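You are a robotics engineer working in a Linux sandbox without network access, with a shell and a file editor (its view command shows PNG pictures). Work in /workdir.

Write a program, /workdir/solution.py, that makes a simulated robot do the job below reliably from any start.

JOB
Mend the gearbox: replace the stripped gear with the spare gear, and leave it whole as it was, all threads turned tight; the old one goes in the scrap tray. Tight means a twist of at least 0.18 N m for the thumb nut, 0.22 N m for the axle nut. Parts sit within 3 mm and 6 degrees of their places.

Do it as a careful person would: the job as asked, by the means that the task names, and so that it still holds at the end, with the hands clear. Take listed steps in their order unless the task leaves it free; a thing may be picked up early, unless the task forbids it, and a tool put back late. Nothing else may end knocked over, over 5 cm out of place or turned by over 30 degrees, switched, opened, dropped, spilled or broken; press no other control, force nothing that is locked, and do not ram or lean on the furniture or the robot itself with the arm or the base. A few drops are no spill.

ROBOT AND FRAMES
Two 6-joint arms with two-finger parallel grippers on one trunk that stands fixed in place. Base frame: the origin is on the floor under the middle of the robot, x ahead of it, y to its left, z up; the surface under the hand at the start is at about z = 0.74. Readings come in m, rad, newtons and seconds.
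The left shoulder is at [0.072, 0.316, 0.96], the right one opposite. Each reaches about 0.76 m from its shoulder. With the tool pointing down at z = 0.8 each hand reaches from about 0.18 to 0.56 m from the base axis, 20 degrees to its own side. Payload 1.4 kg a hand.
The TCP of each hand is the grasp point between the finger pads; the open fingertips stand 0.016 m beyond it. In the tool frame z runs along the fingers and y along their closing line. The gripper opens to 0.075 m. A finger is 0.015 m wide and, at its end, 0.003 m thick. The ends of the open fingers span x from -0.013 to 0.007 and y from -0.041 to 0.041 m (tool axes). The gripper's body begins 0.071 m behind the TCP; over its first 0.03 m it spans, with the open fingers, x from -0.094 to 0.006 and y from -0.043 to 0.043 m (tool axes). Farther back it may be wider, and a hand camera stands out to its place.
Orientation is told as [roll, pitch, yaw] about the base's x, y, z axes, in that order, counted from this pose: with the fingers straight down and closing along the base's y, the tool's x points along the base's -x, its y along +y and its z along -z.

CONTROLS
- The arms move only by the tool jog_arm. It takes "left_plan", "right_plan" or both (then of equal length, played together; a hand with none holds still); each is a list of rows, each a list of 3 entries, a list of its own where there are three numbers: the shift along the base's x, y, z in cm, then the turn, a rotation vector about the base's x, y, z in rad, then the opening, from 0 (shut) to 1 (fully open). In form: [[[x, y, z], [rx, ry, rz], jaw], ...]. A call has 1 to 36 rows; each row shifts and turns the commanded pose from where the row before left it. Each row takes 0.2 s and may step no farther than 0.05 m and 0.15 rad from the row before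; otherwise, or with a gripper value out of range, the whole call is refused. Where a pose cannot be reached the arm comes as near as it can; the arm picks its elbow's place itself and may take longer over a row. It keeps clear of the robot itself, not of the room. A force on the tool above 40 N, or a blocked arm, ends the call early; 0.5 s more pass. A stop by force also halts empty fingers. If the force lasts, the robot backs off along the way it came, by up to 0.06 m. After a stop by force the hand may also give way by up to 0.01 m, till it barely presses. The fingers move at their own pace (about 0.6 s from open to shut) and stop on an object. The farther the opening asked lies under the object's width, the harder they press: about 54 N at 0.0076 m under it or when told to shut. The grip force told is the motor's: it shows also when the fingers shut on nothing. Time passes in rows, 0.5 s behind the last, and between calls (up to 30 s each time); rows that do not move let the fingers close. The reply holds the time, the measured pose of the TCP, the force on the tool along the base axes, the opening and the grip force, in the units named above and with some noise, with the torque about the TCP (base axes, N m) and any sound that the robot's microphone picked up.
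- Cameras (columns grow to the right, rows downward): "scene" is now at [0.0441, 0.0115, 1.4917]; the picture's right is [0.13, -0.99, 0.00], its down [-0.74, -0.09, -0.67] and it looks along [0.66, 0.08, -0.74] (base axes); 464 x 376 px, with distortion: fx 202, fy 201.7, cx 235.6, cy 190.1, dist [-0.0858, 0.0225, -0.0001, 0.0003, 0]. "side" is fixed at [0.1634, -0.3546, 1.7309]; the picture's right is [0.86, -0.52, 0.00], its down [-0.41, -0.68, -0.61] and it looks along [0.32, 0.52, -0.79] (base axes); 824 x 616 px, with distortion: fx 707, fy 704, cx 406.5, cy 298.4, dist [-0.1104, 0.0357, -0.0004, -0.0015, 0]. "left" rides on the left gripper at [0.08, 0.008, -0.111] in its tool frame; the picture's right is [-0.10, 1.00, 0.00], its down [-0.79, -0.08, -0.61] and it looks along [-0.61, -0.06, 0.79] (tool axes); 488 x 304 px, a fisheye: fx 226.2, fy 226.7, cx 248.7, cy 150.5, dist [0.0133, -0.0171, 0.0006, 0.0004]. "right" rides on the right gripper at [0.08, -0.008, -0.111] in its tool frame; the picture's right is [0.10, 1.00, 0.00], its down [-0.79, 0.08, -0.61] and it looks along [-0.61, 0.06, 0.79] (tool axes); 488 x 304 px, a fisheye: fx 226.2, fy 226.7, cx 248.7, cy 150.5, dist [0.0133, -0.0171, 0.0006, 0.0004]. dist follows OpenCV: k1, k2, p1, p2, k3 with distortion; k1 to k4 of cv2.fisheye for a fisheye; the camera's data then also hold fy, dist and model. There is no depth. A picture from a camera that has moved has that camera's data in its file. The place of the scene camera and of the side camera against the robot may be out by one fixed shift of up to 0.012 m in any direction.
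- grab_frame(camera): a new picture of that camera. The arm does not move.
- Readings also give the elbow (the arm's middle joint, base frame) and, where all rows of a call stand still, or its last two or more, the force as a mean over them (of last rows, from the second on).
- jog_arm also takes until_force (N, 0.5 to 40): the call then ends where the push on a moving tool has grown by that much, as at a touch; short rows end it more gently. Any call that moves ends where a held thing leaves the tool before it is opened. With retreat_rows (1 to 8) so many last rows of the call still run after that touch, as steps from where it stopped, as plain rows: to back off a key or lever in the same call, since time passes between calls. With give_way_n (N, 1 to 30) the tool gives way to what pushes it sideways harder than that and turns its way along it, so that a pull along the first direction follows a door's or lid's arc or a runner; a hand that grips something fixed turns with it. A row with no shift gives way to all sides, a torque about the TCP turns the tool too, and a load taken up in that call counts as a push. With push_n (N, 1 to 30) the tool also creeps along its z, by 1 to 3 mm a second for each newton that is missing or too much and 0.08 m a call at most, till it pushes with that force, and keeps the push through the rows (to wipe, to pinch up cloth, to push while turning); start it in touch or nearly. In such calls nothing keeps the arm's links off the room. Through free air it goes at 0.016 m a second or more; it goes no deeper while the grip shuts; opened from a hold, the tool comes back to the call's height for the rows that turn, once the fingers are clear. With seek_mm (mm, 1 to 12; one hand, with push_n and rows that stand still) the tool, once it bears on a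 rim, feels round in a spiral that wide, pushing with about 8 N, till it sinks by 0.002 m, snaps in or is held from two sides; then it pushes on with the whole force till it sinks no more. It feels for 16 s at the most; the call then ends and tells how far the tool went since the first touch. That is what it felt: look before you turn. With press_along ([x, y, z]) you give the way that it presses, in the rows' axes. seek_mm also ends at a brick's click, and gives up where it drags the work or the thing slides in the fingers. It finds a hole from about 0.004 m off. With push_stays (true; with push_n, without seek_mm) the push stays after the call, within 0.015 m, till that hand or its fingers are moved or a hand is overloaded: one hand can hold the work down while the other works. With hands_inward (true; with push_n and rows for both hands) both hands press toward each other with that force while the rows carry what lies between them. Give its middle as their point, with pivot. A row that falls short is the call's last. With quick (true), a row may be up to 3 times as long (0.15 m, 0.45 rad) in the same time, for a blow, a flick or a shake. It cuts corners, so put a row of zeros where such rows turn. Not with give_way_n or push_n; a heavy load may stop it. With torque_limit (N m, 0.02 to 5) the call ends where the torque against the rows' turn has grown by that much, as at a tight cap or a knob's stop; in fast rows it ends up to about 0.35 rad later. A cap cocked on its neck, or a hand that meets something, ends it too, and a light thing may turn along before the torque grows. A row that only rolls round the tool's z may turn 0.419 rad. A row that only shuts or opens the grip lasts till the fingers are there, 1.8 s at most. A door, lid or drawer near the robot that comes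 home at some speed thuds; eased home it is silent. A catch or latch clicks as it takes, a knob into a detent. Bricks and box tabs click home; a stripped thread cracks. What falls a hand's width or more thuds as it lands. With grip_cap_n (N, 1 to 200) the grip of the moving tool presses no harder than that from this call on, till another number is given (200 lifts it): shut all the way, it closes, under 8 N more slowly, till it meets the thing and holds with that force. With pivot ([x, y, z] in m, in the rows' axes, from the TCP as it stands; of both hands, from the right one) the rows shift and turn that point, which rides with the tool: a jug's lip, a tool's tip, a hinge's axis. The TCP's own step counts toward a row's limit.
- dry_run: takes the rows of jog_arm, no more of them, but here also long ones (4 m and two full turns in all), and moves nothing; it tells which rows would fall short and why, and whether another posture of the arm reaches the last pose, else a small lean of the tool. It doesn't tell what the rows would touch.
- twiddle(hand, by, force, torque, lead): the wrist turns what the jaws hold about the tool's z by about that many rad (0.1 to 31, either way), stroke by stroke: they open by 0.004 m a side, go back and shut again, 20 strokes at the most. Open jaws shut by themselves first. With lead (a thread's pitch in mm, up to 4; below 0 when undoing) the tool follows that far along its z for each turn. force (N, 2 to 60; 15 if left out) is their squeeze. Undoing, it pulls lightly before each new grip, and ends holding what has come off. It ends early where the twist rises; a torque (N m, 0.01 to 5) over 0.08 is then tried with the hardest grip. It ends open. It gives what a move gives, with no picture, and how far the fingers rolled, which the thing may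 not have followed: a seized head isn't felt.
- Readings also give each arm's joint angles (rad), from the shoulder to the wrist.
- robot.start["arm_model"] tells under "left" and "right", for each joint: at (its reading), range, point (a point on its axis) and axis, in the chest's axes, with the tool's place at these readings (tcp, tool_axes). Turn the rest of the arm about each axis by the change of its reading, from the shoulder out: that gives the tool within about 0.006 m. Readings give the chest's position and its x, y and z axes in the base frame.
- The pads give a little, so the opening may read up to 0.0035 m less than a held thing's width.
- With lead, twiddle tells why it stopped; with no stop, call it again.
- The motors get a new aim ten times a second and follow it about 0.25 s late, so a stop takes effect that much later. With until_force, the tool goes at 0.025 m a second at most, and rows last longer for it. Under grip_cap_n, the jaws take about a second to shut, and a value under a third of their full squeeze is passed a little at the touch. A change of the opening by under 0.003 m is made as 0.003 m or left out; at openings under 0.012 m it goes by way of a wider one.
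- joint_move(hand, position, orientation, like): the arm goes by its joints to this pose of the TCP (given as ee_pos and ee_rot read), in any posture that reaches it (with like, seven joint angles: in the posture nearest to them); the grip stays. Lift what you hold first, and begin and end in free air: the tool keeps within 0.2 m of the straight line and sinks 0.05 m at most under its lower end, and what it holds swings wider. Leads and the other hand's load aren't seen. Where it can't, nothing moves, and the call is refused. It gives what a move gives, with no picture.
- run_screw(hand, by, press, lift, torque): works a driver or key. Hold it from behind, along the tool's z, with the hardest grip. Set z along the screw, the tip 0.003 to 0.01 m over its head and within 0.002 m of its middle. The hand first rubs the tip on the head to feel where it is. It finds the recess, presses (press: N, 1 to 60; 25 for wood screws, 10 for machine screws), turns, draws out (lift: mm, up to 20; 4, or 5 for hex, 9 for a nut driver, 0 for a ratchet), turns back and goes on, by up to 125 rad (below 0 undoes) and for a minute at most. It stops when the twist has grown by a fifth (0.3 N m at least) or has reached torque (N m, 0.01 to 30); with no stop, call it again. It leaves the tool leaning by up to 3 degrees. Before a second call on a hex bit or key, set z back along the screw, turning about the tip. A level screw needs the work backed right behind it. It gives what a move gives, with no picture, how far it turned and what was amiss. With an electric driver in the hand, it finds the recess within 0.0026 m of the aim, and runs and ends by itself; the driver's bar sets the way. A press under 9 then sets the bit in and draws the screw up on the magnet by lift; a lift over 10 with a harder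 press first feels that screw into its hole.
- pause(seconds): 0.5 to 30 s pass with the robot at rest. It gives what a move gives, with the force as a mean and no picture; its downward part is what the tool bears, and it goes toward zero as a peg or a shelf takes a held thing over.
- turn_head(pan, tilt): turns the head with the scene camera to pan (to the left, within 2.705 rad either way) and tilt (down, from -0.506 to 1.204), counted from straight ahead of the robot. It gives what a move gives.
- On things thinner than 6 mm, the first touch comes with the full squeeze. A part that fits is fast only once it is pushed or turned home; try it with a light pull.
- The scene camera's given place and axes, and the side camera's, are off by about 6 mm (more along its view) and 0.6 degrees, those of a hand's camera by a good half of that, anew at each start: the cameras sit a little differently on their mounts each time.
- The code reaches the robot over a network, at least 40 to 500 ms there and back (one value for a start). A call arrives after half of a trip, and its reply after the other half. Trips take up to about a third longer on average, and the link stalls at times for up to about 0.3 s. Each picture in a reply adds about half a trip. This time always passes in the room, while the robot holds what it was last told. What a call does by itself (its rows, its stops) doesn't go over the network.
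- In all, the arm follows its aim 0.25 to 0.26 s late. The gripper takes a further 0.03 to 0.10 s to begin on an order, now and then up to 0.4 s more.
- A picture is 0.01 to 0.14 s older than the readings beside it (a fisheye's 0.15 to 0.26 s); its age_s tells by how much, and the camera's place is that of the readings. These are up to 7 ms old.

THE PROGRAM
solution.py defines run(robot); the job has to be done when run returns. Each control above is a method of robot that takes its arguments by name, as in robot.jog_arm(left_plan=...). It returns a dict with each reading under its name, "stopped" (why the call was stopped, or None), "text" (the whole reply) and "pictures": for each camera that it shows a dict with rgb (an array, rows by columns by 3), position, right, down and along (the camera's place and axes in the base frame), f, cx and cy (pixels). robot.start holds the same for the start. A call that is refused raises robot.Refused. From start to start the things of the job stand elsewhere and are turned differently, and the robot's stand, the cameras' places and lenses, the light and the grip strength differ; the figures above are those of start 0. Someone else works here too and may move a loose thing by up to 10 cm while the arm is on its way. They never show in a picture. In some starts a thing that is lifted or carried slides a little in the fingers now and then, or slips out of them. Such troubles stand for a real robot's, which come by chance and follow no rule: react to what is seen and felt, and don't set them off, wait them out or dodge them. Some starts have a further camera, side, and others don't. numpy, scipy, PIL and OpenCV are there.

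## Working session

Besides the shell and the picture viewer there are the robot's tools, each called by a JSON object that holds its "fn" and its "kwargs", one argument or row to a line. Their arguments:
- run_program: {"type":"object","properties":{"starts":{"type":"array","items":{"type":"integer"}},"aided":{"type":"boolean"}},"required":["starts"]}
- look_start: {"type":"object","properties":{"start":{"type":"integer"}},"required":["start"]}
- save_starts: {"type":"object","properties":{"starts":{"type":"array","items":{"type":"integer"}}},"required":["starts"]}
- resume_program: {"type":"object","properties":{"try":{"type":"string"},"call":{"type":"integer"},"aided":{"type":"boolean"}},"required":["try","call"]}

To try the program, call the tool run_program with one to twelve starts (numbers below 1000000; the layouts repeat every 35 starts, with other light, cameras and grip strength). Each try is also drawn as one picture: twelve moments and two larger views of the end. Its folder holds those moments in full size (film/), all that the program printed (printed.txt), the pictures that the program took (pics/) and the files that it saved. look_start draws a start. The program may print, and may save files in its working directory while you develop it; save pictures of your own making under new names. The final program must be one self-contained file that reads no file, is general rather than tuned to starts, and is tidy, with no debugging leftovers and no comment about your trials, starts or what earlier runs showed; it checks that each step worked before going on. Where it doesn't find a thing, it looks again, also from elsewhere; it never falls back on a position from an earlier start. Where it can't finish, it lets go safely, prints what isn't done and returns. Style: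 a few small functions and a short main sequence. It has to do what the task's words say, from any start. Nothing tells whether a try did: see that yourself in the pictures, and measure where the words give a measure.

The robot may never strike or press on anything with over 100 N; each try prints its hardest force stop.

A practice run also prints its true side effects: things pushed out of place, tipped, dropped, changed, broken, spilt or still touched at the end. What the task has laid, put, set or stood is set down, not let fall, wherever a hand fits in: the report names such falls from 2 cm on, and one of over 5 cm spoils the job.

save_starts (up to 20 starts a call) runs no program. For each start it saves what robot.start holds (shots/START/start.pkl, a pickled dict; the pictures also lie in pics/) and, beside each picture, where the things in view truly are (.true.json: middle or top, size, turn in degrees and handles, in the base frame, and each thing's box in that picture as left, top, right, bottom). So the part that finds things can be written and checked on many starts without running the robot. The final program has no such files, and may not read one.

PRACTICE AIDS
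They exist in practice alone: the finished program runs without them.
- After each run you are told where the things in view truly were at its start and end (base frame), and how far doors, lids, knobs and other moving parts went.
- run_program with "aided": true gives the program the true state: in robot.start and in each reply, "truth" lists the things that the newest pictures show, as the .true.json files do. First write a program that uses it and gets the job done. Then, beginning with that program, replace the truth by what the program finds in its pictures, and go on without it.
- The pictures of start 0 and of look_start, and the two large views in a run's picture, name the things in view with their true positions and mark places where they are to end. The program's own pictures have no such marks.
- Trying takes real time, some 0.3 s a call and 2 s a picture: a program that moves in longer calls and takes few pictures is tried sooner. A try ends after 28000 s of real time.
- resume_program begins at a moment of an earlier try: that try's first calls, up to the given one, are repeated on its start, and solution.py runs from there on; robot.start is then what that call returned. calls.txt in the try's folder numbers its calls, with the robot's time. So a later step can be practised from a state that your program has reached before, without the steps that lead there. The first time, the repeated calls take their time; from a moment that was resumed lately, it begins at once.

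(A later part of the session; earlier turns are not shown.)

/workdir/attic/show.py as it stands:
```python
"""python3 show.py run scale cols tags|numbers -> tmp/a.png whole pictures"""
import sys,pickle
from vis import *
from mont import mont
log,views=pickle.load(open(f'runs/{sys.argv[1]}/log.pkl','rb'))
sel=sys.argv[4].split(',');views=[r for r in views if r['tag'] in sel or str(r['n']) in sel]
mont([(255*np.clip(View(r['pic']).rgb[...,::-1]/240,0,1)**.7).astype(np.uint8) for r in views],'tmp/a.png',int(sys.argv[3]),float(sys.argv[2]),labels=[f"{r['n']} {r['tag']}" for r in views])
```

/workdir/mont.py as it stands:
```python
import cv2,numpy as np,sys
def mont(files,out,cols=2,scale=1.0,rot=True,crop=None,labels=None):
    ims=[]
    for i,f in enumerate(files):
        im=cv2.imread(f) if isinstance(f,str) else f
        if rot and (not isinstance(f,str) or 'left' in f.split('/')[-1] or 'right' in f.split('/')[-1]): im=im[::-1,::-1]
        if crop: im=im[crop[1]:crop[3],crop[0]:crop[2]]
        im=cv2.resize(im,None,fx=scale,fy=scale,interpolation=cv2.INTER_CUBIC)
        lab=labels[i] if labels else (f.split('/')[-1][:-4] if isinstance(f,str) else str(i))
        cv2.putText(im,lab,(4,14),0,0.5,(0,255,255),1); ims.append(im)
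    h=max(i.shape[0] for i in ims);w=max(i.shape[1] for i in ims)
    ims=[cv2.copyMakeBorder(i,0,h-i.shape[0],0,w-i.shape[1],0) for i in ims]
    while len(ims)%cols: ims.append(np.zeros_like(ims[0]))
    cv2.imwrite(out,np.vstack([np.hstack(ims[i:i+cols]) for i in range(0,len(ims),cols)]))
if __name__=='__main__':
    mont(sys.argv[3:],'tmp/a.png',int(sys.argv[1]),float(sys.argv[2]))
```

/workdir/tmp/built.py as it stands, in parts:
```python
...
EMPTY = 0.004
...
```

```bash
cd /workdir; cat src/arm.py
```

```text
from parts import *


# ---------------------------------------------------------------- the arms

DOWN = np.diag([-1., 1., -1.])
JOINTS = [0, 1, 3, 4, 5, 6]
LAG = np.array([[8, 26, 13, 19, 16, 15], [8, 33, 19, 20, 16.5, 15]]) / 1e3  # by friction, going up and down
STIFFNESS = np.array([80, 80, 80, 10, 10, 10])  # N m for each rad
MOUNTS = {'left': pose([.0805, .0078, -.1105], rotation([-.4966, -.5473, 1.6017])),
          'right': pose([.0806, -.0080, -.1115], rotation([-.5335, -.4835, 1.4155]))}
FINGER = np.array([[7.5, 2.26, 13.3], [7.5, 6.93, -13.2], [7.5, 23.1, -52.2],  # the front face's outer edge
                   [-45.6, 0, -45], [-7.25, 0, 16], [7.5, 0, 13.3]]) / 1e3
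WRIST = pose([-0.044, 0, -0.185])  # in the tool's frame
MOTOR = np.array([[x, y, 36] for x in range(30, 101, 10) for y in range(-30, 31, 10)]) / 1e3  # from the wrist
OPEN = 0.075

# what a pose has to leave: to each joint's limit and to a straight elbow (rad), and to other things (m)
Margins = namedtuple('Margins', 'joint elbow gap')
ROOMY, EASY = Margins(0.15, 0.9, 0.012), Margins(0.1, 0.75, 0.006)
BARELY, CRAMPED = Margins(0.05, 0.65, 0.004), Margins(0.05, 0.65, 0.002)


class Failed(Exception):
    """A step that could not be done."""


def hand_pose(p, yaw, lean=0.0):
    """The tool at p, turned by yaw, its fingers leaning away from the camera by lean."""
    return pose(p, rotation([0, 0, yaw]) @ rotation([0, -lean, 0]) @ DOWN)


def lean_of(T):
    return np.arctan2(-T[2, 0], -T[2, 2])


def on_finger(points, sign, opening):
    return (points + [0, opening / 2, 0]) * [1, sign, 1]


@lru_cache(16)
def hand_points(opening):
    """Points on the fingers, the gripper's body and its camera, in the tool's frame."""
    levels = np.array([[-9, 3, 16], [-26, 7, -13], [-55, 18, -40], [-94, 25, -56]]) / 1e3
    levels = np.vstack([np.linspace(a, b, 5) for a, b in zip(levels, levels[1:])])
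    finger = np.array([[x, y, z] for back, outer, z in levels for x in np.linspace(back, .0075, 9) for y in (0, outer)])
    grid = lambda x, y, z: np.stack(np.meshgrid(x, y, z), -1).reshape(-1, 3) / 1e3
    return np.vstack([on_finger(finger, 1, opening), on_finger(finger, -1, opening),
                      grid(np.linspace(-94, 7, 11), np.linspace(-46, 46, 10), [-71]),
                      grid([-94, 7], [-46, 0, 46], np.linspace(-220, -100, 5)),
                      grid(np.linspace(15, 98, 9), [-22, -11, 0, 11, 22], [-100])])


def fit_fingers(view, nominal, shift):
    """Fit a hand's camera to its open fingers, from shift off its nominal pose; how well both show, and the pose."""
    spans = [(0, 1, .1, .9, 14), (1, 2, .1, .9, 20), (3, 4, .25, .85, 20), (5, 0, .2, .8, 4)]
    points = np.vstack([FINGER[a] + np.linspace(t0, t1, n)[:, None] * (FINGER[b] - FINGER[a])
                        for a, b, t0, t1, n in spans])
    along = np.vstack([np.tile(unit(FINGER[b] - FINGER[a]) / 500, (n, 1)) for a, b, _, _, n in spans])
    X = np.vstack([on_finger(points, sign, OPEN) for sign in (1, -1)])
    along = np.vstack([along * [sign, 1, sign] for sign in (1, -1)])
    view.T, sides = nominal @ pose(shift), np.tile([[LIGHT], [BLACK]], len(X))
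    so_far = difference(view.T, nominal)
    for reach in (10, 4, 2):
        normal = normals(view, X, along)[0]
        step, sure = settle(-jacobian(view, X, normal, view.T[:3, 3]), find_edges(view, X, normal, sides, reach),
                            2.0, np.repeat([0.0025, 0.005], 3), so_far, reach)
        so_far += step
        view.T = moved(view.T, step)
    return min(half.mean() for half in np.split(sure, 2)), view.T


class Chain:
    """Kinematics of one arm."""

    def __init__(self, start, side):
        m, chest = start['arm_model'][side], np.array(start['chest position'])
        self.zero, self.limits = np.array(m['at'])[JOINTS], np.array(m['range'])[JOINTS]
        self.points, self.axes = np.array(m['point'])[JOINTS] + chest, unit(np.array(m['axis'])[JOINTS])
        self.tool = pose(m['tcp'] + chest, Rot.from_matrix(np.array(m['tool_axes']).T).as_matrix())

    def forward(self, q, point=np.zeros(3)):
        """The tool's pose, and the Jacobian of a point in the tool."""
        T, points, axes = np.eye(4), [], []
        for on_axis, axis, angle in zip(self.points, self.axes, q - self.zero):
            points.append(apply(T, on_axis))
            axes.append(T[:3, :3] @ axis)
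            R = rotation(axis * angle)
            T = T @ pose(on_axis - R @ on_axis, R)
        T, axes = T @ self.tool, np.array(axes)
        return T, np.vstack([np.cross(axes, apply(T, point) - points).T, axes.T])

    def inverse(self, T, q, point=np.zeros(3), margins=Margins(0.03, 0.6, 0)):
        """Joint angles near q that put a point in the tool where T has it, the tool turned as nearly so as can be."""
        weight = np.array([1, 1, 1, .03, .03, .03])
        low, high = self.limits[:, 0] + margins.joint, self.limits[:, 1] - margins.joint
        low[2] = margins.elbow  # a straight elbow spoils the aim and the force readings
        q = np.clip(q, low, high)
        for _ in range(40):
            here, J = self.forward(q, point)
            error, J = difference(T @ pose(point), here @ pose(point)) * weight, J * weight[:, None]
            step = np.linalg.solve(J.T @ J + 1e-6 * np.eye(6), J.T @ error)
            J[:, ((q <= low) & (step < 0)) | ((q >= high) & (step > 0))] = 0
            step = np.linalg.solve(J.T @ J + 1e-6 * np.eye(6), J.T @ error)
            if np.abs(step).max() < 1e-5:
                break
            q = np.clip(q + step * min(1, 0.3 / np.abs(step).max()), low, high)
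        return q

    def bearing(self, p):
        x, y = p[:2] - self.points[0, :2]
        return np.arctan2(y, x)


class Arm:
    """One arm. Its poses are true ones: the readings, corrected by the wrist's error as its camera last showed it."""

    def __init__(self, robot, side):
        self.robot, self.side, self.chain = robot, side, Chain(robot.start, side)
        self.mount, self.error, self.sign = MOUNTS[side], np.zeros(6), 1 if side == 'left' else -1
        self.opening, self.rows, self.point, self.load = OPEN, [], np.zeros(3), 0.0
        self.read(robot.start)
        self.aim = self.reading

    def read(self, reply):
        get = lambda name: np.array(reply[f'{self.side}_{name}'])
        self.stopped = reply['stopped'] or ('out of reach' if 'out of reach' in reply['text'] else None)
        self.width, self.force, self.torque = float(get('width')), get('wrist_force'), get('torque')
        read = pose(get('ee_pos'), Rot.from_euler('xyz', get('ee_rot')).as_matrix() @ DOWN)
        q = get('joint angles')[JOINTS]
        T, J = self.chain.forward(q)
        JW = J.T * [100, 100, 100, 1, 1, 1]
        self.q = q + np.linalg.solve(JW @ J + np.eye(6), JW @ difference(read, T))
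        self.reading = pose(read[:3, 3], self.chain.forward(self.q)[0][:3, :3])

    def heading(self, T):
        return np.kron(np.eye(2), rotation([0, 0, self.chain.bearing((T @ WRIST)[:3, 3])]))

    def offset(self, T, error):
        return moved(T @ WRIST, self.heading(T) @ error) @ inv(WRIST)

    @property
    def tool(self):
        return self.offset(self.reading, self.error)

    def correct(self, tool):
        self.error = self.heading(self.reading).T @ difference(tool @ WRIST, self.reading @ WRIST)

    def as_read(self, T):
        return self.offset(T, -self.error)

    def shortfall(self, T, margins):
        """By how much the tool would miss T, with these margins kept."""
        T, bearing = self.as_read(T), self.chain.bearing(T[:3, 3])
        guess = np.array([-bearing, 0.7, 1.4, 1.0, 1.57, wrapped(yaw_of(T) - bearing)])
        q = self.chain.inverse(T, guess, np.zeros(3), margins)
        return norm(difference(T, self.chain.forward(q)[0]))

    def way(self, goal):
        """Place, yaw and lean of the tool at close steps on a straight way to goal, the hand turning by its front."""
        a, b = (np.r_[T[:3, 3], yaw_of(T), lean_of(T)] for T in (self.tool, goal))
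        for end in (a, b):
            end[3] = self.chain.bearing(end) + wrapped(end[3] - self.chain.bearing(end))
        return np.linspace(a, b, 2 + int(max(norm(b[:2] - a[:2]) / 0.01, norm(b[3:] - a[3:]) / 0.08)))

    def motor_points(self, tool):
        """Points under the wrist's motor, which stands out away from the shoulder however the hand is turned."""
        centre, down = (tool @ WRIST)[:3, 3], tool[:3, 2]
        out = unit(np.cross(down, rotation([0, 0, self.chain.bearing(centre)])[:, 1]))
        return centre + MOTOR @ [out, np.cross(down, out), down]

    def meets_robot(self, goal):
        """Whether the robot's body would keep the tool from coming down to goal."""
        way = self.way(raised(goal, 0.065))
        poses = [hand_pose(w[:3], *w[3:]) for w in way[[len(way) // 2, -1]]] + [goal]
        aims = [self.aim] + [self.as_read(T) for T in poses]
        rows = [self.row(difference(b, a)) for a, b in zip(aims, aims[1:])]
        answer = self.robot.dry_run(**{self.side + '_plan': rows})['text']
        return f' {len(rows)} (' in answer and 'other arm' not in answer

    def picture(self):
        return View(self.robot.grab_frame(camera=self.side)['pictures'][self.side])

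    def view(self):
        """A picture from the hand, with the gripper itself marked as not free."""
        view, tool = self.picture(), self.tool
        view.T = tool @ self.mount
        root = np.array([[7.5, 24, -52], [7.5, 25, -66], [-70, 24, -70], [-70, 0, -70], [7.5, 0, -66]]) / 1e3
        tip = FINGER[[0, 1, 4, 5]] + [0, 0, 0.001]
        patches = [on_finger(patch, sign, self.width) for sign in (-1, 1)
                   for patch in (np.vstack([tip, [-.026, 0, -.013]]), np.vstack([FINGER[1:5], root]))]
        patches.append(np.array([[x, y * (0.045 + 0.3 * self.width), z] for y in np.linspace(-1, 1, 7)
                                 for x, z in ((0.008, -0.058), (0.008, -0.13))]))
        for patch in patches:
            hull = cv2.convexHull(np.round(view.project(apply(tool, patch))).astype(np.int32))
            cv2.fillPoly(view.free, [hull], 0)
            cv2.polylines(view.free, [hull], True, 0, 3)
        return view

    def calibrate(self):
        """Find how the camera sits on the hand, from the outlines of the open fingers; how well they showed."""
        view, shifts = self.picture(), product((0, -0.005, 0.005), (0, -0.005, 0.005), (0, -0.008, 0.008))
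        fits = [fit_fingers(view, MOUNTS[self.side], shift) for shift in shifts]
        found, self.mount = max(fits, key=lambda fit: fit[0])
        return found

    def resync(self):
        """Put the command where the arm is."""
        here = self.reading
        angles = Rot.from_matrix(here[:3, :3] @ DOWN).as_euler('xyz')
        try:
            self.read(self.robot.joint_move(hand=self.side, position=here[:3, 3].tolist(), orientation=angles.tolist()))
            self.aim = here
        except self.robot.Refused:
            self.aim = here if self.stopped else self.aim
        if norm((self.reading - here)[:3, 3]) > 0.003:
            self.read(self.robot.pause(seconds=0.5))

    def row(self, d):
        return [np.round(d[:3] * 100, 7).tolist(), np.round(d[3:], 7).tolist(), float(self.opening / OPEN)]

    def queue(self, aims):
        """Add rows that run through these commanded poses."""
        for T in aims:
            d = difference(T, self.aim)
            n = int(max(norm(d[:3]) / 0.045, norm(d[3:]) / 0.145)) + 1
            self.rows += [self.row(d / n)] * n
            self.aim = T

    def play(self, aims=(), **options):
        """Run the queued rows, then these commanded poses; True unless the call was stopped."""
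        self.queue(aims)
        rows, self.rows = self.rows, []
        for i in range(0, len(rows), 36):
            self.read(self.robot.jog_arm(**{self.side + '_plan': rows[i:i + 36]}, **options))
            if self.stopped:
                return False
        return True

    def leading(self, path):
        """Commands for a path of joint angles, each joint led by as much as friction and load make it lag."""
        path = np.array([self.q] + list(path))
        ahead = path[np.minimum(np.arange(1, len(path)) + 1, len(path) - 1)] - path[:-1]
        way, aims = np.zeros(6), []
        for q, step in zip(path[1:], ahead):
            way = np.where(np.abs(step) > 1e-5, np.sign(step), way) * (np.ptp(path, axis=0) > 0.002)
            sag = self.load * self.chain.forward(q, self.point)[1][2] / STIFFNESS
            lead = q + way * np.where(way > 0, *LAG) + abs(way) * sag
            aims.append(self.chain.forward(np.clip(lead, *(self.chain.limits.T + [[0.003], [-0.003]])))[0])
        return aims

    def follow(self, path, rest=2, **options):
        aims = self.leading(path)
        return self.play(aims + aims[-1:] * rest, **options)

    def joints(self, poses):
        path = [self.q]
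        for T in poses:
            path.append(self.chain.inverse(self.as_read(T), path[-1], self.point))
        return path[1:]

    def eased(self, poses, speed):
        """A pose for each row on the way through these, gently starting and ending."""
        poses = [self.tool] + list(poses)
        steps = [difference(b, a) for a, b in zip(poses, poses[1:])]
        time = np.cumsum([0] + [max(norm(d[:3]) / speed, norm(d[3:]) / 0.13) + 1e-6 for d in steps])
        s = np.linspace(0, 1, int(1.5 * time[-1]) + 3)[1:]
        index = np.interp(s * s * (3 - 2 * s) * time[-1], time, range(len(time))) * (1 - 1e-9)
        return [moved(poses[int(k)], steps[int(k)] * (k % 1)) for k in index]

    def go(self, *poses, speed=0.03, **options):
        return self.follow(self.joints(self.eased(poses, speed)), **options)

    def nudge(self, shift):
        """A small level shift of the working point by the wrist alone, whose joints move finest."""
        step = np.zeros(6)
        step[3:5] = np.linalg.solve(self.chain.forward(self.q, self.point)[1][:2, 3:5], shift[:2])
        self.follow([self.q + step * s for s in (0.5, 1)])

    def grip(self, opening, **options):
        self.opening = opening
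        self.play([self.aim] * 2, **options)
```

```bash
cd /workdir; cat src/vis.py
```

```text
from collections import namedtuple
from copy import copy
from functools import lru_cache
from itertools import cycle, islice, product

import cv2
import numpy as np
from scipy import ndimage
from scipy.spatial.transform import Rotation as Rot


# ---------------------------------------------------------------- poses

def rotation(vector):
    return cv2.Rodrigues(np.asarray(vector, float))[0]


def rotvec(R):
    return Rot.from_matrix(R).as_rotvec()


def pose(p=(0, 0, 0), R=np.eye(3)):
    T = np.eye(4)
    T[:3, :3], T[:3, 3] = R, p
    return T


def upright(p=(0, 0, 0), yaw=0.0):
    return pose(p, rotation([0, 0, yaw]))


def yaw_of(T):
    return np.arctan2(-T[0, 1], T[1, 1])


def apply(T, X):
    return X @ T[:3, :3].T + T[:3, 3]


def inv(T):
    return np.linalg.inv(T)


def norm(v):
    return np.linalg.norm(v, axis=-1)


def unit(v):
    return v / norm(v)[..., None]


def twist(d, pivot):
    """The motion that shifts pivot by d[:3] and turns about it by d[3:]."""
    R = rotation(d[3:])
    return pose(pivot + d[:3] - R @ pivot, R)


def moved(T, d):
    return pose(T[:3, 3] + d[:3], rotation(d[3:]) @ T[:3, :3])


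def difference(A, B):
    """The shift and turn that lead from pose B to pose A."""
    return np.r_[A[:3, 3] - B[:3, 3], rotvec(A[:3, :3] @ B[:3, :3].T)]


def raised(T, dz):
    return pose([0, 0, dz]) @ T


def wrapped(angle, period=2 * np.pi):
    return (angle + period / 2) % period - period / 2


def ramp(x, low, high):
    return np.clip((x - low) / (high - low), 0, 1)


# ---------------------------------------------------------------- pictures

TABLE_Z = 0.74
TABLE_RGB = np.array([105., 135., 155.])
TABLE, RED, YELLOW, BLUE, BLACK, METAL, WHITE, BROWN, BRASS, LIGHT, ANY = range(11)


def sample(image, uv):
    uv = uv.astype(np.float32)
    return cv2.remap(image, uv[..., 0], uv[..., 1], cv2.INTER_LINEAR, borderMode=cv2.BORDER_REPLICATE)


def table_colour(raw):
    px = cv2.GaussianBlur(raw, (0, 0), 2).reshape(-1, 3) + 1
    blue = np.log(px[:, 2] / px[:, 0])
    lit = px[:, 1] > 0.6 * np.percentile(px[:, 1], 75)
    top = np.percentile(blue[lit], 85)
    return np.median(px[lit & (np.abs(blue - top) < 0.08)], 0)


def likeness(rgb):
    """How well each pixel fits each material, from 0 to 1."""
    r, g, b = np.log(np.moveaxis(np.maximum(rgb, 0), -1, 0) + 6)
    light, cool = np.exp(g), b - r
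    red = ramp(r - g, 0.25, 0.55) * ramp(g - b, 0.7, 0.4)
    yellow = ramp(g - b, 0.3, 0.65) * ramp(r - g, 0.75, 0.5)
    blue = ramp(cool, 0.52, 0.75)
    table = ramp(cool, 0.12, 0.27) * ramp(cool, 0.68, 0.52) * ramp(light, 30, 60)
    plain = (1 - red) * (1 - yellow) * (1 - blue)
    black = ramp(light, 100, 65) * plain
    white = ramp(light, 40, 110) * ramp(cool, 0.3, 0.17) * plain
    brown = ramp(-cool, 0.1, 0.35) * (1 - red)
    brass = np.maximum(ramp(-cool, 0.05, 0.4) * ramp(r - g, 0.9, 0.55), 0.3 * black)
    metal, anything = 0.3 + 0.7 * plain, np.ones_like(r)
    return np.stack([table, red, yellow, blue, black, metal, white, brown, brass, 1 - black, anything], -1)


class View:
    """A picture, balanced on the table's colour, with its camera at pose T. free marks the usable pixels."""

    def __init__(self, pic):
        R = np.array([pic['right'], pic['down'], pic['along']]).T
        self.T = pose(pic['position'], Rot.from_matrix(R).as_matrix())
        self.f, self.c = np.array([pic['f'], pic.get('fy', pic['f'])]), np.array([pic['cx'], pic['cy']])
        self.fisheye = pic.get('model') == 'fisheye'
        self.k = np.asarray(pic['dist'], float)[:4 if self.fisheye else 2]
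        raw = pic['rgb'].astype(np.float32)
        self.size = np.array(raw.shape[1::-1])
        self.rgb = cv2.GaussianBlur((raw * (TABLE_RGB / table_colour(raw))).astype(np.float32), (0, 0), 0.6)
        self.dx, self.dy = (cv2.Scharr(self.rgb, cv2.CV_32F, *order) / 32 for order in ((1, 0), (0, 1)))
        self.likeness = likeness(self.rgb)
        v, u = np.indices(raw.shape[:2])
        lit = (cv2.GaussianBlur(raw.max(2), (0, 0), 2) > 8) | (np.hypot(u - self.c[0], v - self.c[1]) < 0.9 * self.f[0])
        self.free = cv2.erode(lit.astype(np.uint8), np.ones((9, 9), np.uint8))

    def bulge(self, a):
        return 1 + sum(k * np.minimum(a, 1.5) ** (2 * i + 2) for i, k in enumerate(self.k))

    def project(self, X):
        P = (X - self.T[:3, 3]) @ self.T[:3, :3]
        r = np.hypot(P[..., 0], P[..., 1]) + 1e-12
        a = np.arctan2(r, P[..., 2]) if self.fisheye else r / np.maximum(P[..., 2], 1e-3)
        return P[..., :2] * (a * self.bulge(a) / r)[..., None] * self.f + self.c

    def rays(self, uv):
        m = (uv - self.c) / self.f
        a = d = norm(m) + 1e-12
        for _ in range(6):
            a = d / self.bulge(a)
        a = a if self.fisheye else np.arctan(a)
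        return np.concatenate([m * (np.sin(a) / d)[..., None], np.cos(a)[..., None]], -1) @ self.T[:3, :3].T

    def pixels(self, uv):
        ij = np.clip(np.round(uv).astype(int), 0, self.size - 1)
        return ij[..., 1], ij[..., 0]

    def is_free(self, uv):
        return np.all((uv > 2) & (uv < self.size - 3), -1) & (self.free[self.pixels(uv)] > 0)


# ---------------------------------------------------------------- shapes

ANGLES = np.linspace(0, 2 * np.pi, 721)


def polar(radius):
    return np.c_[np.cos(ANGLES), np.sin(ANGLES)] * np.reshape(radius, (-1, 1))


def hexagon(flat):
    return flat / np.cos(wrapped(ANGLES, np.pi / 3))


def toothed(count, root, tip):
    return np.interp(np.abs(wrapped(ANGLES * count / (2 * np.pi), 1)), [0.115, 0.305], [tip, root])


def spaced(line, z, step):
    """Evenly spaced points along a level line at height z."""
    length = np.r_[0, np.cumsum(norm(np.diff(line, axis=0)))]
    even = np.linspace(0, length[-1], max(20, int(length[-1] / step)) + 1)
    return np.c_[np.interp(even, length, line[:, 0]), np.interp(even, length, line[:, 1]), np.full(len(even), z)]


class Solid:
    """An upright box (size: a pair of half widths) or tube (size: its radius, or radii by angle), given in mm.

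    edges names those that show well: top, bottom, sides, corners, and the rim of the hole above and underneath."""

    def __init__(self, material, size, z0, z1, edges='tbs', x=0.0, y=0.0, yaw=0.0, bore=0.0):
        self.material, self.edges, self.T = material, edges, upright([x / 1e3, y / 1e3, 0], yaw)
        self.z, self.bore, self.size = np.array([z0, z1]) / 1e3, bore / 1e3, np.array(size) / 1e3
        self.is_box, self.is_round = self.size.size == 2, self.size.size == 1
        self.outline = self.size * [[1, 1], [-1, 1], [-1, -1], [1, -1], [1, 1]] if self.is_box else polar(self.size)
        self.radius = norm(self.outline).max()
        step = 0.002 if self.is_box or self.is_round else 0.0012
        self.rims = [spaced(self.outline, z, step) for z, key in zip(self.z, 'bt') if key in edges]
        self.rims += [spaced(polar(self.bore), z, step) for z, key in zip(self.z, 'uh') if key in edges]
        self.rims += self.uprights(self.outline[norm(self.outline) > self.radius - 1e-9]) if 'c' in edges else []
        scales = np.linspace(self.bore / self.radius, 1, int((self.radius - self.bore) / 0.003) + 2)
        rings = [(scale, z) for scale in scales for z in self.z] + [(1, z) for z in np.arange(*self.z, 0.003)[1:]]
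        self.points = apply(self.T, np.vstack([spaced(self.outline * scale, z, 0.003) for scale, z in rings]))

    def hit(self, o, d):
        """The distance along each ray from o to this solid, both in the solid's frame."""
        d = np.where(np.abs(d) < 1e-9, 1e-9, d)
        near, far = np.sort((self.z[:, None] - o[2]) / d[:, 2], 0)
        if self.is_box:
            for i in (0, 1):
                a, b = np.sort((np.array([-1, 1])[:, None] * self.size[i] - o[i]) / d[:, i], 0)
                near, far = np.maximum(near, a), np.minimum(far, b)
        else:
            flat = d[:, 0] ** 2 + d[:, 1] ** 2
            mid = -(d[:, :2] @ o[:2]) / flat
            off = o[:2] @ o[:2] - mid ** 2 * flat
            outer, inner = (np.sqrt(np.maximum(r ** 2 - off, 0) / flat) for r in (self.radius, self.bore))
            near, far = np.maximum(near, mid - outer), np.minimum(far, mid + outer)
            near = np.where(np.abs(near - mid) < inner, mid + inner, near)
        near = np.where((near < far) & (near > 0), near, np.inf)
        if not self.is_box and not self.is_round:
            i = np.flatnonzero(np.isfinite(near))
            t = near[i] + (far[i] - near[i]) * np.linspace(0, 1, 10)[:, None] ** 2
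            x, y = o[0] + t * d[i, 0], o[1] + t * d[i, 1]
            inside = np.hypot(x, y) < np.interp(np.arctan2(-y, -x) + np.pi, ANGLES, self.size)
            near[i] = np.where(inside, t, np.inf).min(0)
        return near

    def uprights(self, feet):
        levels = max(4, int(np.ptp(self.z) / 0.002))
        return [np.linspace(np.r_[foot, self.z[0]], np.r_[foot, self.z[1]], levels) for foot in feet]

    def lines(self, o):
        """Polylines along the edges that may show from o."""
        if 's' not in self.edges:
            return self.rims
        bearing = unit(self.outline - o[:2]) @ [-o[1], o[0]]
        return self.rims + self.uprights(self.outline[[bearing.argmin(), bearing.argmax()]])


def placed(parts):
    return [(solid, part.T @ solid.T) for part in parts for solid in part.solids]


def cast(parts, origin, rays):
    """The distance to, and the material of, the first solid along each ray."""
    depth, material = np.full(len(rays), np.inf), np.full(len(rays), TABLE)
    for solid, T in placed(parts):
        to = apply(T, np.array([0, 0, solid.z.mean()])) - origin
        close = np.flatnonzero((rays @ to) ** 2 > to @ to - solid.radius ** 2 - np.ptp(solid.z) ** 2 / 4)
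        if len(close):
            t = solid.hit((origin - T[:3, 3]) @ T[:3, :3], rays[close] @ T[:3, :3])
            material[close[t < depth[close]]] = solid.material
            depth[close] = np.minimum(depth[close], t)
    return depth, material


# ---------------------------------------------------------------- laying shapes on a picture's edges

SEEN = 0.4  # the share of its edges from which on a thing counts as seen


def normals(view, X, along):
    """Normals of edge points in the picture, and how many pixels of edge each point stands for."""
    tangent = (view.project(X + 0.05 * along) - view.project(X)) * 20
    return unit(tangent[:, ::-1] * [-1, 1] + 1e-9), norm(tangent)


def visible_edges(view, parts, others):
    """The parts' edge points that show: places, normals, materials either side, weights and owners."""
    eye = view.T[:3, 3]
    lines = [(i, apply(T, line)) for i, part in enumerate(parts) for solid, T in placed([part])
             for line in solid.lines((eye - T[:3, 3]) @ T[:3, :3])]
    X, along = np.vstack([(l[1:] + l[:-1]) / 2 for _, l in lines]), np.vstack([np.diff(l, axis=0) for _, l in lines])
    owner = np.concatenate([np.full(len(l) - 1, i) for i, l in lines])
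    uv, (normal, length) = view.project(X), normals(view, X, along)
    i = np.flatnonzero(view.is_free(uv + 2 * normal) & view.is_free(uv - 2 * normal))
    i = i[cast(parts + others, eye, unit(X[i] - eye))[0] > norm(X[i] - eye) - 0.0012]
    sides = np.array([cast(parts + others, eye, view.rays(uv[i] + s * normal[i]))[1] for s in (-1.8, 1.8)])
    weight = np.minimum(length[i] / 2.5, 1) * np.where(sides[0] == sides[1], 0.4, 1)
    return X[i], normal[i], sides, weight, owner[i]


def find_edges(view, X, normal, sides, reach):
    """The best few edges in the picture across each point: their offsets in pixels, and their scores."""
    s = np.arange(-reach - 2, reach + 2.1, 0.5)
    grid = view.project(X)[:, None] + s[None, :, None] * normal[:, None]
    dx, dy = sample(view.dx, grid), sample(view.dy, grid)
    across = norm(dx * normal[:, :1, None] + dy * normal[:, 1:, None])
    total = np.sqrt((dx ** 2 + dy ** 2).sum(2)) + 1e-3
    free = view.is_free(grid)
    fit = [view.likeness[(*view.pixels(grid), material[:, None])] * free for material in sides]
    here = across[:, 4:-4]
    score = (here >= across[:, 3:-5]) * (here > across[:, 5:-3]) * ramp(here, 2, 14) * (across / total)[:, 4:-4] ** 4
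    score *= (0.05 + fit[0][:, :-8]) * (0.05 + fit[1][:, 8:]) * free[:, 4:-4]
    before, after = across[:, 2:-6], across[:, 6:-2]
    offset = s[4:-4] + np.clip(0.5 * (after - before) / np.maximum(2 * here - before - after, 1e-3), -0.5, 0.5)
    best = np.argsort(-score, 1)[:, :4]
    return np.take_along_axis(offset, best, 1), np.take_along_axis(score, best, 1)


def jacobian(view, X, normal, pivot):
    uv = view.project(X)
    G = np.stack([((view.project(X + 1e-5 * e) - uv) * normal).sum(1) for e in np.eye(3)], 1) / 1e-5
    return np.hstack([G, np.cross(X - pivot, G)])


def match(offset, score, predicted, sigma):
    """How surely each point has an edge near its predicted offset, and where that is."""
    p = score * np.exp(-0.5 * ((offset - predicted[:, None]) / sigma) ** 2)
    total = p.sum(1) + 1e-12
    return total / (total + 0.1), (p * offset).sum(1) / total


def settle(J, edges, weight, slack, so_far, reach):
    """The step that lays the points on the edges found, trusting ever nearer ones only; and how surely each lies."""
    step = np.zeros(len(slack))
    for sigma in np.repeat(np.geomspace(reach / 2, 0.6, 6), 3):
        sure, target = match(*edges, J @ step, sigma)
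        Jw = J.T * sure * weight / (sigma ** 2 + 1)
        step = np.linalg.solve(Jw @ J + np.diag(slack ** -2), Jw @ target - so_far / slack ** 2)
    return step, sure


def align(view, parts, others, pivot, slack, reach=(8, 3, 2), held=None):
    """Move the camera (about pivot) and the parts, each within its slack, till the parts' edges lie on the picture's.

    held moves with the camera. Notes in each part how much of its edges should show and what share was found."""
    if not parts:
        return
    slack = np.concatenate([slack] + [part.slack for part in parts]) + 1e-6
    so_far = np.zeros(len(slack))
    for part in parts:
        part.shown = part.found = 0.0
    for r in reach:
        X, normal, sides, weight, owner = visible_edges(view, parts, others + [held] * bool(held))
        if len(X) < 8:
            return
        J = np.zeros((len(X), 1 + len(parts), 6))
        J[:, 0] = -jacobian(view, X, normal, pivot)
        J[range(len(X)), 1 + owner] = jacobian(view, X, normal, np.array([part.T[:3, 3] for part in parts])[owner])
        step, sure = settle(J.reshape(len(X), -1), find_edges(view, X, normal, sides, r), weight, slack, so_far, r)
        so_far += step
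        for thing in [view] + [held] * bool(held):
            thing.T = twist(step[:6], pivot) @ thing.T
        for i, (part, d) in enumerate(zip(parts, step[6:].reshape(-1, 6))):
            part.T, part.shown = moved(part.T, d), weight[owner == i].sum()
            part.found = (sure * weight)[owner == i].sum() / (part.shown + 1)


def lay_on(view, part, others, slack, reach=(8, 3, 2)):
    """Fit one part to a picture whose camera is placed already."""
    part.slack = slack
    align(view, [part], others, view.T[:3, 3], np.zeros(6), reach)


def swivelled(view, parts):
    """The camera's pose, panned and tilted to where the parts best cover their own colours in the picture."""
    eye, rays = view.T[:3, 3], view.rays(np.argwhere(view.free[::4, ::4])[:, ::-1] * 4.0)
    material = cast(parts, eye, rays)[1]
    rays, material = rays[material != TABLE], material[material != TABLE]
    evidence = view.likeness * (1 - view.likeness[..., :1])
    turns = [rotation(view.T[:3, :2] @ angles) for angles in product(np.linspace(-0.14, 0.14, 29), repeat=2)]
    R = max(turns, key=lambda R: evidence[(*view.pixels(view.project(eye + rays @ R)), material)].sum())
    return pose(eye, R @ view.T[:3, :3])


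def agreement(view, part, others):
    """The share of a part's edges that the picture has where the part is thought to be."""
    X, normal, sides, weight, _ = visible_edges(view, [part], others)
    if len(X) < 8:
        return 0.0
    return match(*find_edges(view, X, normal, sides, 2), np.zeros(len(X)), 1.0)[0] @ weight / (weight.sum() + 1)


def find_turn(view, part, others):
    """Turn a part, and slide a long one lengthwise, to where its teeth, lobes or holes fit clearly better, if any."""
    width, length = np.ptp(part.points[:, :2], axis=0)
    slides = max(0, int((length - width) / 0.004)) * part.is_long
    turns = wrapped(np.arange(0, part.period - 1e-6, np.pi if part.is_long else 0.0015 / part.radius), part.period)
    start, fits, clearly = part.T, [], 0.03 if part.is_long else 0.012
    for turn, k in product(turns, range(-slides, slides + 1)):
        part.T = start @ upright([0, 0.002 * k, 0], turn)
        fits.append((agreement(view, part, others) - clearly * (abs(turn) > 0.1 or abs(k) > 1), part.T))
    part.T = max(fits, key=lambda fit: fit[0], default=(0, start))[1]


def examine(view, part, guesses, others, slack):
    """Fit a part from the best of some guesses at its pose, the first being the likeliest; whether it shows."""
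    fits = []
    for guess in guesses:
        part.T = guess
        lay_on(view, part, others, slack)
        strain = np.sum((difference(part.T, guess) / (slack + 1e-4))[:5] ** 2)
        fits.append((part.found - 0.02 * strain - 0.05 * bool(fits), part.T))
    part.T = max(fits, key=lambda fit: fit[0])[1]
    if not part.is_long:
        find_turn(view, part, others)
    lay_on(view, part, others, slack / 2, (3, 2))
    return part.found > SEEN and part.shown > 15


# ---------------------------------------------------------------- finding things

STEP = 0.003


def square(half):
    n = int(half / STEP)
    return np.moveaxis(np.mgrid[-n:n + 1, -n:n + 1], 0, -1) * STEP


def footprint(part, yaw):
    """The part's materials as seen from above, the cells that show it, and a ring of cells around it."""
    gap = 0.003 + np.ptp(part.solids[0].z) / 2
    cells, known = square(part.radius + gap + 0.012), part.T
    part.T = upright(yaw=yaw)
    rays = unit(np.insert(cells.reshape(-1, 2), 2, -10.0, 1))
    material = cast([part], np.array([0, 0, 10.0]), rays)[1].reshape(cells.shape[:2])
    part.T, away = known, ndimage.distance_transform_edt(~ndimage.binary_fill_holes(material != TABLE)) * STEP
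    return material, material != TABLE, (away > gap) & (away < gap + 0.01)


def likely_poses(view, part, centre, span, others, backdrop=TABLE):
    """Scores and upright poses, level with centre and within span of it, where the picture looks most like the part."""
    middle, eye = part.solids[0].z.mean() + 0.003, view.T[:3, 3]
    grid = np.insert(square(span + part.radius), 2, middle, 2) + centre
    uv, hidden = view.project(grid), np.isfinite(cast(others, eye, unit(grid - eye).reshape(-1, 3))[0])
    free = (view.is_free(uv) & ~hidden.reshape(grid.shape[:2])).astype(np.float32)
    like = view.likeness[view.pixels(uv)] * free[..., None]
    like[..., 1:ANY] *= 1 - like[..., :1]
    total = lambda image, cells: cv2.filter2D(image, -1, cells.astype(np.float32), borderType=cv2.BORDER_CONSTANT)
    yaws, scores = np.arange(16 if part.is_long else 1) * np.pi / 16, []
    for yaw in yaws:
        material, inside, ring = footprint(part, yaw)
        fit = sum(total(like[..., m], material == m) for m in np.unique(material[inside]))
        around = total(like[..., backdrop], ring) / (total(free, ring) * 0.8 + ring.sum() * 0.2)
        scores.append(fit / (total(free, inside) * 0.6 + inside.sum() * 0.4) * around ** 2)
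    best, turn = np.max(scores, 0), yaws[np.argmax(scores, 0)]
    peaks = np.argwhere((best == ndimage.maximum_filter(best, 15)) & (best > 0.12))
    peaks = [tuple(ij) for ij in peaks if all(norm(grid[tuple(ij)][:2] - p.T[:2, 3]) > 0.02 for p in others)]
    peaks = sorted(peaks, key=lambda ij: -best[ij])[:3]
    return [(best[ij], upright(grid[ij] - [0, 0, middle], turn[ij])) for ij in peaks]


def is_bare(view, X, others):
    """Whether the picture shows plain table under the points X, as far as the known things let it be seen."""
    under = view.project(X * [1, 1, 0] + [0, 0, TABLE_Z])
    region = cv2.fillPoly(np.zeros_like(view.free), [cv2.convexHull(np.round(under).astype(np.int32))], 1)
    odd = cv2.dilate(region, np.ones((13, 13))) * view.free * (view.likeness[..., TABLE] < 0.3)
    rows, columns = np.nonzero(odd)
    odd[rows, columns] = np.isinf(cast(others, view.T[:3, 3], view.rays(np.c_[columns, rows].astype(float)))[0])
    return ndimage.binary_opening(odd, np.ones((7, 7))).sum() < 100


def stray_places(view, part, others):
    """Places, on the table or on other things, where the picture has a part's colour that nothing known explains."""
    eye, body = view.T[:3, 3], part.solids[0]
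    rays = view.rays(np.argwhere(np.ones_like(view.free))[:, ::-1].astype(float))
    depth, expected = cast(others, eye, rays)
    depth = np.minimum(depth, (eye[2] - TABLE_Z) / np.maximum(-rays[:, 2], 0.1))
    like = view.likeness.reshape(len(rays), -1)
    odd = like[:, body.material] * (1 - like[range(len(rays)), expected]) * (1 - like[:, TABLE])
    blobs = ndimage.label(ndimage.binary_opening(odd.reshape(view.free.shape) * view.free > 0.4, np.ones((3, 3))))[0]
    for pixels in ndimage.value_indices(blobs.ravel(), ignore_value=0).values():
        distance, ray = np.percentile(depth[pixels], 20), unit(rays[pixels].mean(0))
        if 0.15 < len(pixels[0]) * (distance / view.f[0]) ** 2 / cv2.contourArea(body.outline.astype(np.float32)) < 2.5:
            yield eye + ray * (distance + part.middle[2] / ray[2])


def colour_gain(view, part, others):
    """By how much the part's outline holds its own colours rather than those of what would show without it."""
    eye, uv = view.T[:3, 3], view.project(apply(part.T, part.points[::5]))
    uv = uv[view.is_free(uv)]
    (near, own), (far, other) = (cast(things, eye, view.rays(uv)) for things in ([part], others))
    like, shows = view.likeness[view.pixels(uv)], np.flatnonzero(near < far)
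    return (like[shows, own[shows]] - like[shows, other[shows]]).sum() / (len(shows) + 5)


def lies(part, middle):
    """Poses, upright and upside down first, in which a part may lie about its middle."""
    turns = np.arange(8 if part.is_long else 1) * np.pi / 8
    for tilt, count in zip(np.radians([0, 180, 35, 65, 90, 115, 145]), (1, 1, 6, 8, 12, 8, 6)):
        for angles in product(np.arange(count) * 2 * np.pi / count, [tilt], turns):
            yield pose(middle, Rot.from_euler('ZYZ', angles).as_matrix()) @ pose(-part.middle)


def fit_lie(views, part, T, others, slack, reach):
    """Fit a part to each picture in turn, beginning at T; its score, its pose and whether the pictures bear it out."""
    part.T, scores = T, []
    for view in views:
        ray, gap = part.T[:3, 3] - view.T[:3, 3], apply(part.T, part.points)[:, 2].min() - TABLE_Z
        if gap < 0.02:
            part.T = pose(-ray * gap / ray[2]) @ part.T
        lay_on(view, part, others, np.repeat(slack, 3), reach)
        scores.append((part.found, np.sqrt(part.shown), colour_gain(view, part, others)))
    found, size, colour = np.transpose(scores)
    return (found * size) @ (1 + colour), part.T, found.mean() > 0.35 and colour.max() > 0.3


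def find_lie(views, part, p, others):
    """The pose of a part that lies in any way near p, if these pictures show it."""
    fits = []
    for view in views:
        q = min(stray_places(view, part, others), key=lambda q: norm(q - p), default=p + 1)
        if norm(q - p) < 0.05:
            reach = (int(max(4, 0.35 * view.f[0] * part.radius / norm(q - view.T[:3, 3]))), 4, 2)
            rough = [fit_lie([view], part, T, others, (0.005, 0.2), reach) for T in lies(part, q)]
            for _, part.T, _ in rough[:2] + sorted(rough[2:], key=lambda fit: -fit[0])[:6]:
                find_turn(view, part, others)
                T = fit_lie(views, part, part.T, others, (0.003, 0.1), (4, 2))[1]
                fits.append(fit_lie(views, part, T, others, (0.002, 0.05), (3, 2)))
    _, T, borne_out = max(fits, key=lambda fit: fit[0], default=(0, None, False))
    return T if borne_out else None
```

```bash
cd /workdir; ls runs | tail -14; cat runs/061_247/printed.txt; ls runs/061_247; wc -l runs/061_247/calls.txt; cat tmp/map.py tmp/show.py tmp/track.py tmp/probe.py
```

```text
060_start237
060_start238
061_start239
061_start240
061_start241
061_start242
061_start243
061_start244
061_start245
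061_start246
061_start247
061_start248
061_start249
061_start250
"""map.py try pic0 pic1: the calls from one picture to another"""
import sys,glob,os
d=glob.glob(f'/workdir/runs/*{sys.argv[1]}')[-1];calls=[l.split() for l in open(d+'/calls.txt')]
files=sorted(int(os.path.basename(f).split('_')[0]) for f in glob.glob(d+'/pics/*.png'));files=[f for f in files if f>0]
grabs=[int(c[0]) for c in calls if c[3]=='grab_frame'];m=dict(zip(files,grabs));back={g:f for f,g in m.items()}
a,b=m[int(sys.argv[2])],m[int(sys.argv[3])]
print(len(files),len(grabs),' '.join(f"{c[0]}:{c[1]}:{c[3][:5]}"+(f'[pic {back[int(c[0])]}]' if int(c[0]) in back else '') for c in calls[a-1:b]))
for i,c in enumerate(calls[:-1]):
    if c[3]==calls[i+1][3]=='joint_move': print('double',c[0],c[1],'after pic',max(f for f,g in m.items() if g<i+1),end='; ')
print()
"""show.py try:n try:n ...: these pictures, brightened"""
from unaided import *
from mont import mont
ims,labels=[],[]
for a in sys.argv[1:]:
    run,k=a.split(':');d=glob.glob(f'/workdir/runs/*{run}')[-1]
    fs=sorted(glob.glob(d+'/pics/*_left.png'),key=lambda f:abs(int(f.split('/')[-1].split('_')[0])-int(k)))
    ims.append((255*np.clip(cv2.imread(fs[0])/235,0,1)**.7).astype(np.uint8));labels.append(run+' '+fs[0].split('/')[-1][:-4])
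mont(ims,'/workdir/tmp/a.png',3,1.0,labels=labels)
"""track.py try: where the left hand stood at each of its pictures, with runs of near places merged"""
from unaided import *
d=glob.glob(f'/workdir/runs/{sys.argv[1]}*')[0];times={int(l.split()[0]):float(l.split()[1]) for l in open(d+'/calls.txt') if l[0].isdigit()}
names=sorted((f.split('/')[-1][:-4] for f in glob.glob(d+'/pics/*_left.png')),key=lambda s:int(s.split('_')[0]))
last,out=None,[]
for n in names:
    T=cam(json.load(open(f'{d}/pics/{n}.json')))@inv(MOUNTS['left']);k=int(n.split('_')[0])
    if last is None or norm(T[:2,3]-last[:2])>.03: out.append(f'{k}@{times.get(k,0):.0f}s({T[0,3]*1e3:.0f},{T[1,3]*1e3:.0f},{T[2,3]*1e3:.0f})');last=T[:3,3]
    else: out[-1]+='+'
print(' '.join(out))
"""practice only: prints what the resumed call returned and takes a picture"""
def run(robot):
    print('\n'.join(l for l in robot.start['text'].split('\n') if not l.startswith(('right_','chest','head','right joints'))))
    robot.grab_frame(camera='left')cat: runs/061_247/printed.txt: No such file or directory
ls: cannot access 'runs/061_247': No such file or directory
wc: runs/061_247/calls.txt: No such file or directory
```

```bash
cd /workdir; for s in 247 241 245; do echo == $s; uniq -c runs/061_start$s/printed.txt; wc -l < runs/061_start$s/calls.txt; done; ls runs/061_start247; tail -75 runs/061_start247/calls.txt | awk '{printf "%s:%s:%s ", $1,$2,$4}'; cd tmp; python3 track.py 061_start247; cat unaided.py
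```

```text
== 247
      1 Trouble: the left arm was stopped: stopped in row 14 (left hand): the held thing left the tool; the commanded pose is now the measured one.
     11 Trouble: the output gear does not come off.
      1 Not done: the spare gear is not in its place.
      1 Not done: the output gear is not in its place.
      1 Not done: the bridge is not in its place.
      1 Not done: the far thumb nut is not in its place.
      1 Not done: the near thumb nut is not in its place.
      1 Not done: the wheel is not in its place.
      1 Not done: the spacer is not in its place.
      1 Not done: the axle nut is not in its place.
      1 Not done: the stripped gear is not in the scrap tray.
433
== 241
      1 Trouble: the spacer left the fingers.
      1 Trouble: the far thumb nut left the fingers.
      1 Trouble: the output gear does not come over its pin as it is held.
      3 Trouble: something is in the way of the output gear.
      8 Trouble: there is no free spot for the output gear.
      1 Not done: the output gear is not in its place.
      1 Not done: the bridge is not in its place.
      1 Not done: the far thumb nut is not in its place.
      1 Not done: the near thumb nut is not in its place.
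      1 Not done: the wheel is not in its place.
      1 Not done: the spacer is not in its place.
      1 Not done: the axle nut is not in its place.
634
== 245
      1 Trouble: the far thumb nut left the fingers.
      3 For now, the far thumb nut is nowhere to be had.
      5 Trouble: the far thumb nut is nowhere to be had.
      1 Trouble: the far thumb nut left the fingers.
      1 Not done: the far thumb nut is not in its place.
      1 Not done: the near thumb nut is not in its place.
      1 Not done: the wheel is not in its place.
      1 Not done: the spacer is not in its place.
      1 Not done: the axle nut is not in its place.
1963
calls.txt
film
film.png
pics
printed.txt
solution.py
359:915.7:jog_arm 360:916.9:jog_arm 361:921.7:jog_arm 362:923.3:jog_arm 363:931.2:jog_arm 364:933.2:jog_arm 365:934.5:jog_arm 366:935.3:joint_move 367:935.4:grab_frame 368:939.7:jog_arm 369:940.5:joint_move 370:941.6:jog_arm 371:943.8:jog_arm 372:946.2:jog_arm 373:949.8:jog_arm 374:952.8:jog_arm 375:953.6:joint_move 376:953.6:grab_frame 377:956.5:jog_arm 378:957.7:jog_arm 379:961.4:jog_arm 380:962.2:joint_move 381:963.0:joint_move 382:966.2:jog_arm 383:969.6:jog_arm 384:973.4:jog_arm 385:974.2:joint_move 386:977.4:jog_arm 387:980.8:jog_arm 388:984.6:jog_arm 389:985.5:joint_move 390:988.4:jog_arm 391:991.9:jog_arm 392:995.6:jog_arm 393:996.5:joint_move 394:999.5:jog_arm 395:1002.9:jog_arm 396:1006.7:jog_arm 397:1007.5:joint_move 398:1010.5:jog_arm 399:1013.9:jog_arm 400:1017.7:jog_arm 401:1018.6:joint_move 402:1021.6:jog_arm 403:1025.0:jog_arm 404:1028.8:jog_arm 405:1029.7:joint_move 406:1032.7:jog_arm 407:1036.1:jog_arm 408:1039.9:jog_arm 409:1040.7:joint_move 410:1043.7:jog_arm 411:1047.2:jog_arm 412:1051.0:jog_arm 413:1051.8:joint_move 414:1054.8:jog_arm 415:1058.2:jog_arm 416:1062.0:jog_arm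 417:1062.9:joint_move 418:1065.9:jog_arm 419:1069.3:jog_arm 420:1073.1:jog_arm 421:1074.0:joint_move 422:1077.0:jog_arm 423:1080.3:jog_arm 424:1084.2:jog_arm 425:1089.8:jog_arm 426:1090.6:joint_move 427:1091.8:jog_arm 428:1094.0:jog_arm 429:1094.7:joint_move 430:1095.5:joint_move 431:1097.1:jog_arm 432:1102.1:jog_arm 433:1102.9:joint_move 0@0s(187,524,888) 10@19s(278,202,968) 16@28s(409,259,986) 19@33s(424,298,935) 23@42s(419,403,937) 27@50s(418,297,939) 31@60s(417,188,937) 41@85s(457,355,926)+++++++++ 128@324s(338,224,796) 137@347s(455,351,913) 146@367s(399,158,798) 156@403s(456,355,899) 166@446s(460,521,822) 176@483s(459,240,856)++++++++++ 241@653s(456,163,799) 251@676s(454,400,857)+++++++++++++++++++++++++++++ 395@1003s(542,396,799) 406@1033s(459,314,845) 415@1058s(338,461,792) 425@1090s(457,344,856)
"""a bench rebuilt from the pictures of an unaided try"""
from fake import *
import json
from PIL import Image
def picture(run,name):
    p=json.load(open(f'/workdir/runs/{run}/pics/{name}.json'));p['rgb']=np.array(Image.open(f'/workdir/runs/{run}/pics/{name}.png').convert('RGB'));return p
def cam(p): return pose(p['position'],Rot.from_matrix(np.array([p['right'],p['down'],p['along']]).T).as_matrix())
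def make(run,axle,mounted,loose):
    rob=Fake();b=Bench(rob);b.left.meets_robot=b.right.meets_robot=lambda goal:False
    names=sorted((f.split('/')[-1][:-4] for f in glob.glob(f'/workdir/runs/{run}/pics/*_left.png')),key=lambda s:int(s.split('_')[0]))
    rob.pic=picture(run,names[1]);print('calibrated',b.left.calibrate())
    F=upright([*axle,TABLE_Z])
    for n in ['frame','pinion']+mounted: p=b.parts[n];p.T=F@p.seat;b.mounted.append(p)
    for n,(x,y,yaw) in loose.items(): b.parts[n].T=upright([x,y,TABLE_Z],np.radians(yaw))
    b.parked=[b.parts[n] for n in loose if n not in('tray','stripped gear')]
    for n in ORDER: plan_hold(b,b.parts[n])
    return b
def look(b,run,name):
    p=picture(run,name);b.robot.pic=p;a=b.left;a.reading=cam(p)@inv(MOUNTS['left']);a.width=OPEN
    return b.look(a)
```

```bash
cd /workdir/tmp; python3 map.py 061_start247 406 425; python3 show.py 061_start247:406 061_start247:415 061_start247:425
```

```text
70 70 358:912.9:grab_[pic 406] 359:915.7:jog_a 360:916.9:jog_a 361:921.7:jog_a 362:923.3:jog_a 363:931.2:jog_a 364:933.2:jog_a 365:934.5:jog_a 366:935.3:joint 367:935.4:grab_[pic 415] 368:939.7:jog_a 369:940.5:joint 370:941.6:jog_a 371:943.8:jog_a 372:946.2:jog_a 373:949.8:jog_a 374:952.8:jog_a 375:953.6:joint 376:953.6:grab_[pic 425]
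double 380 962.2 after pic 425; double 429 1094.7 after pic 425; 
```

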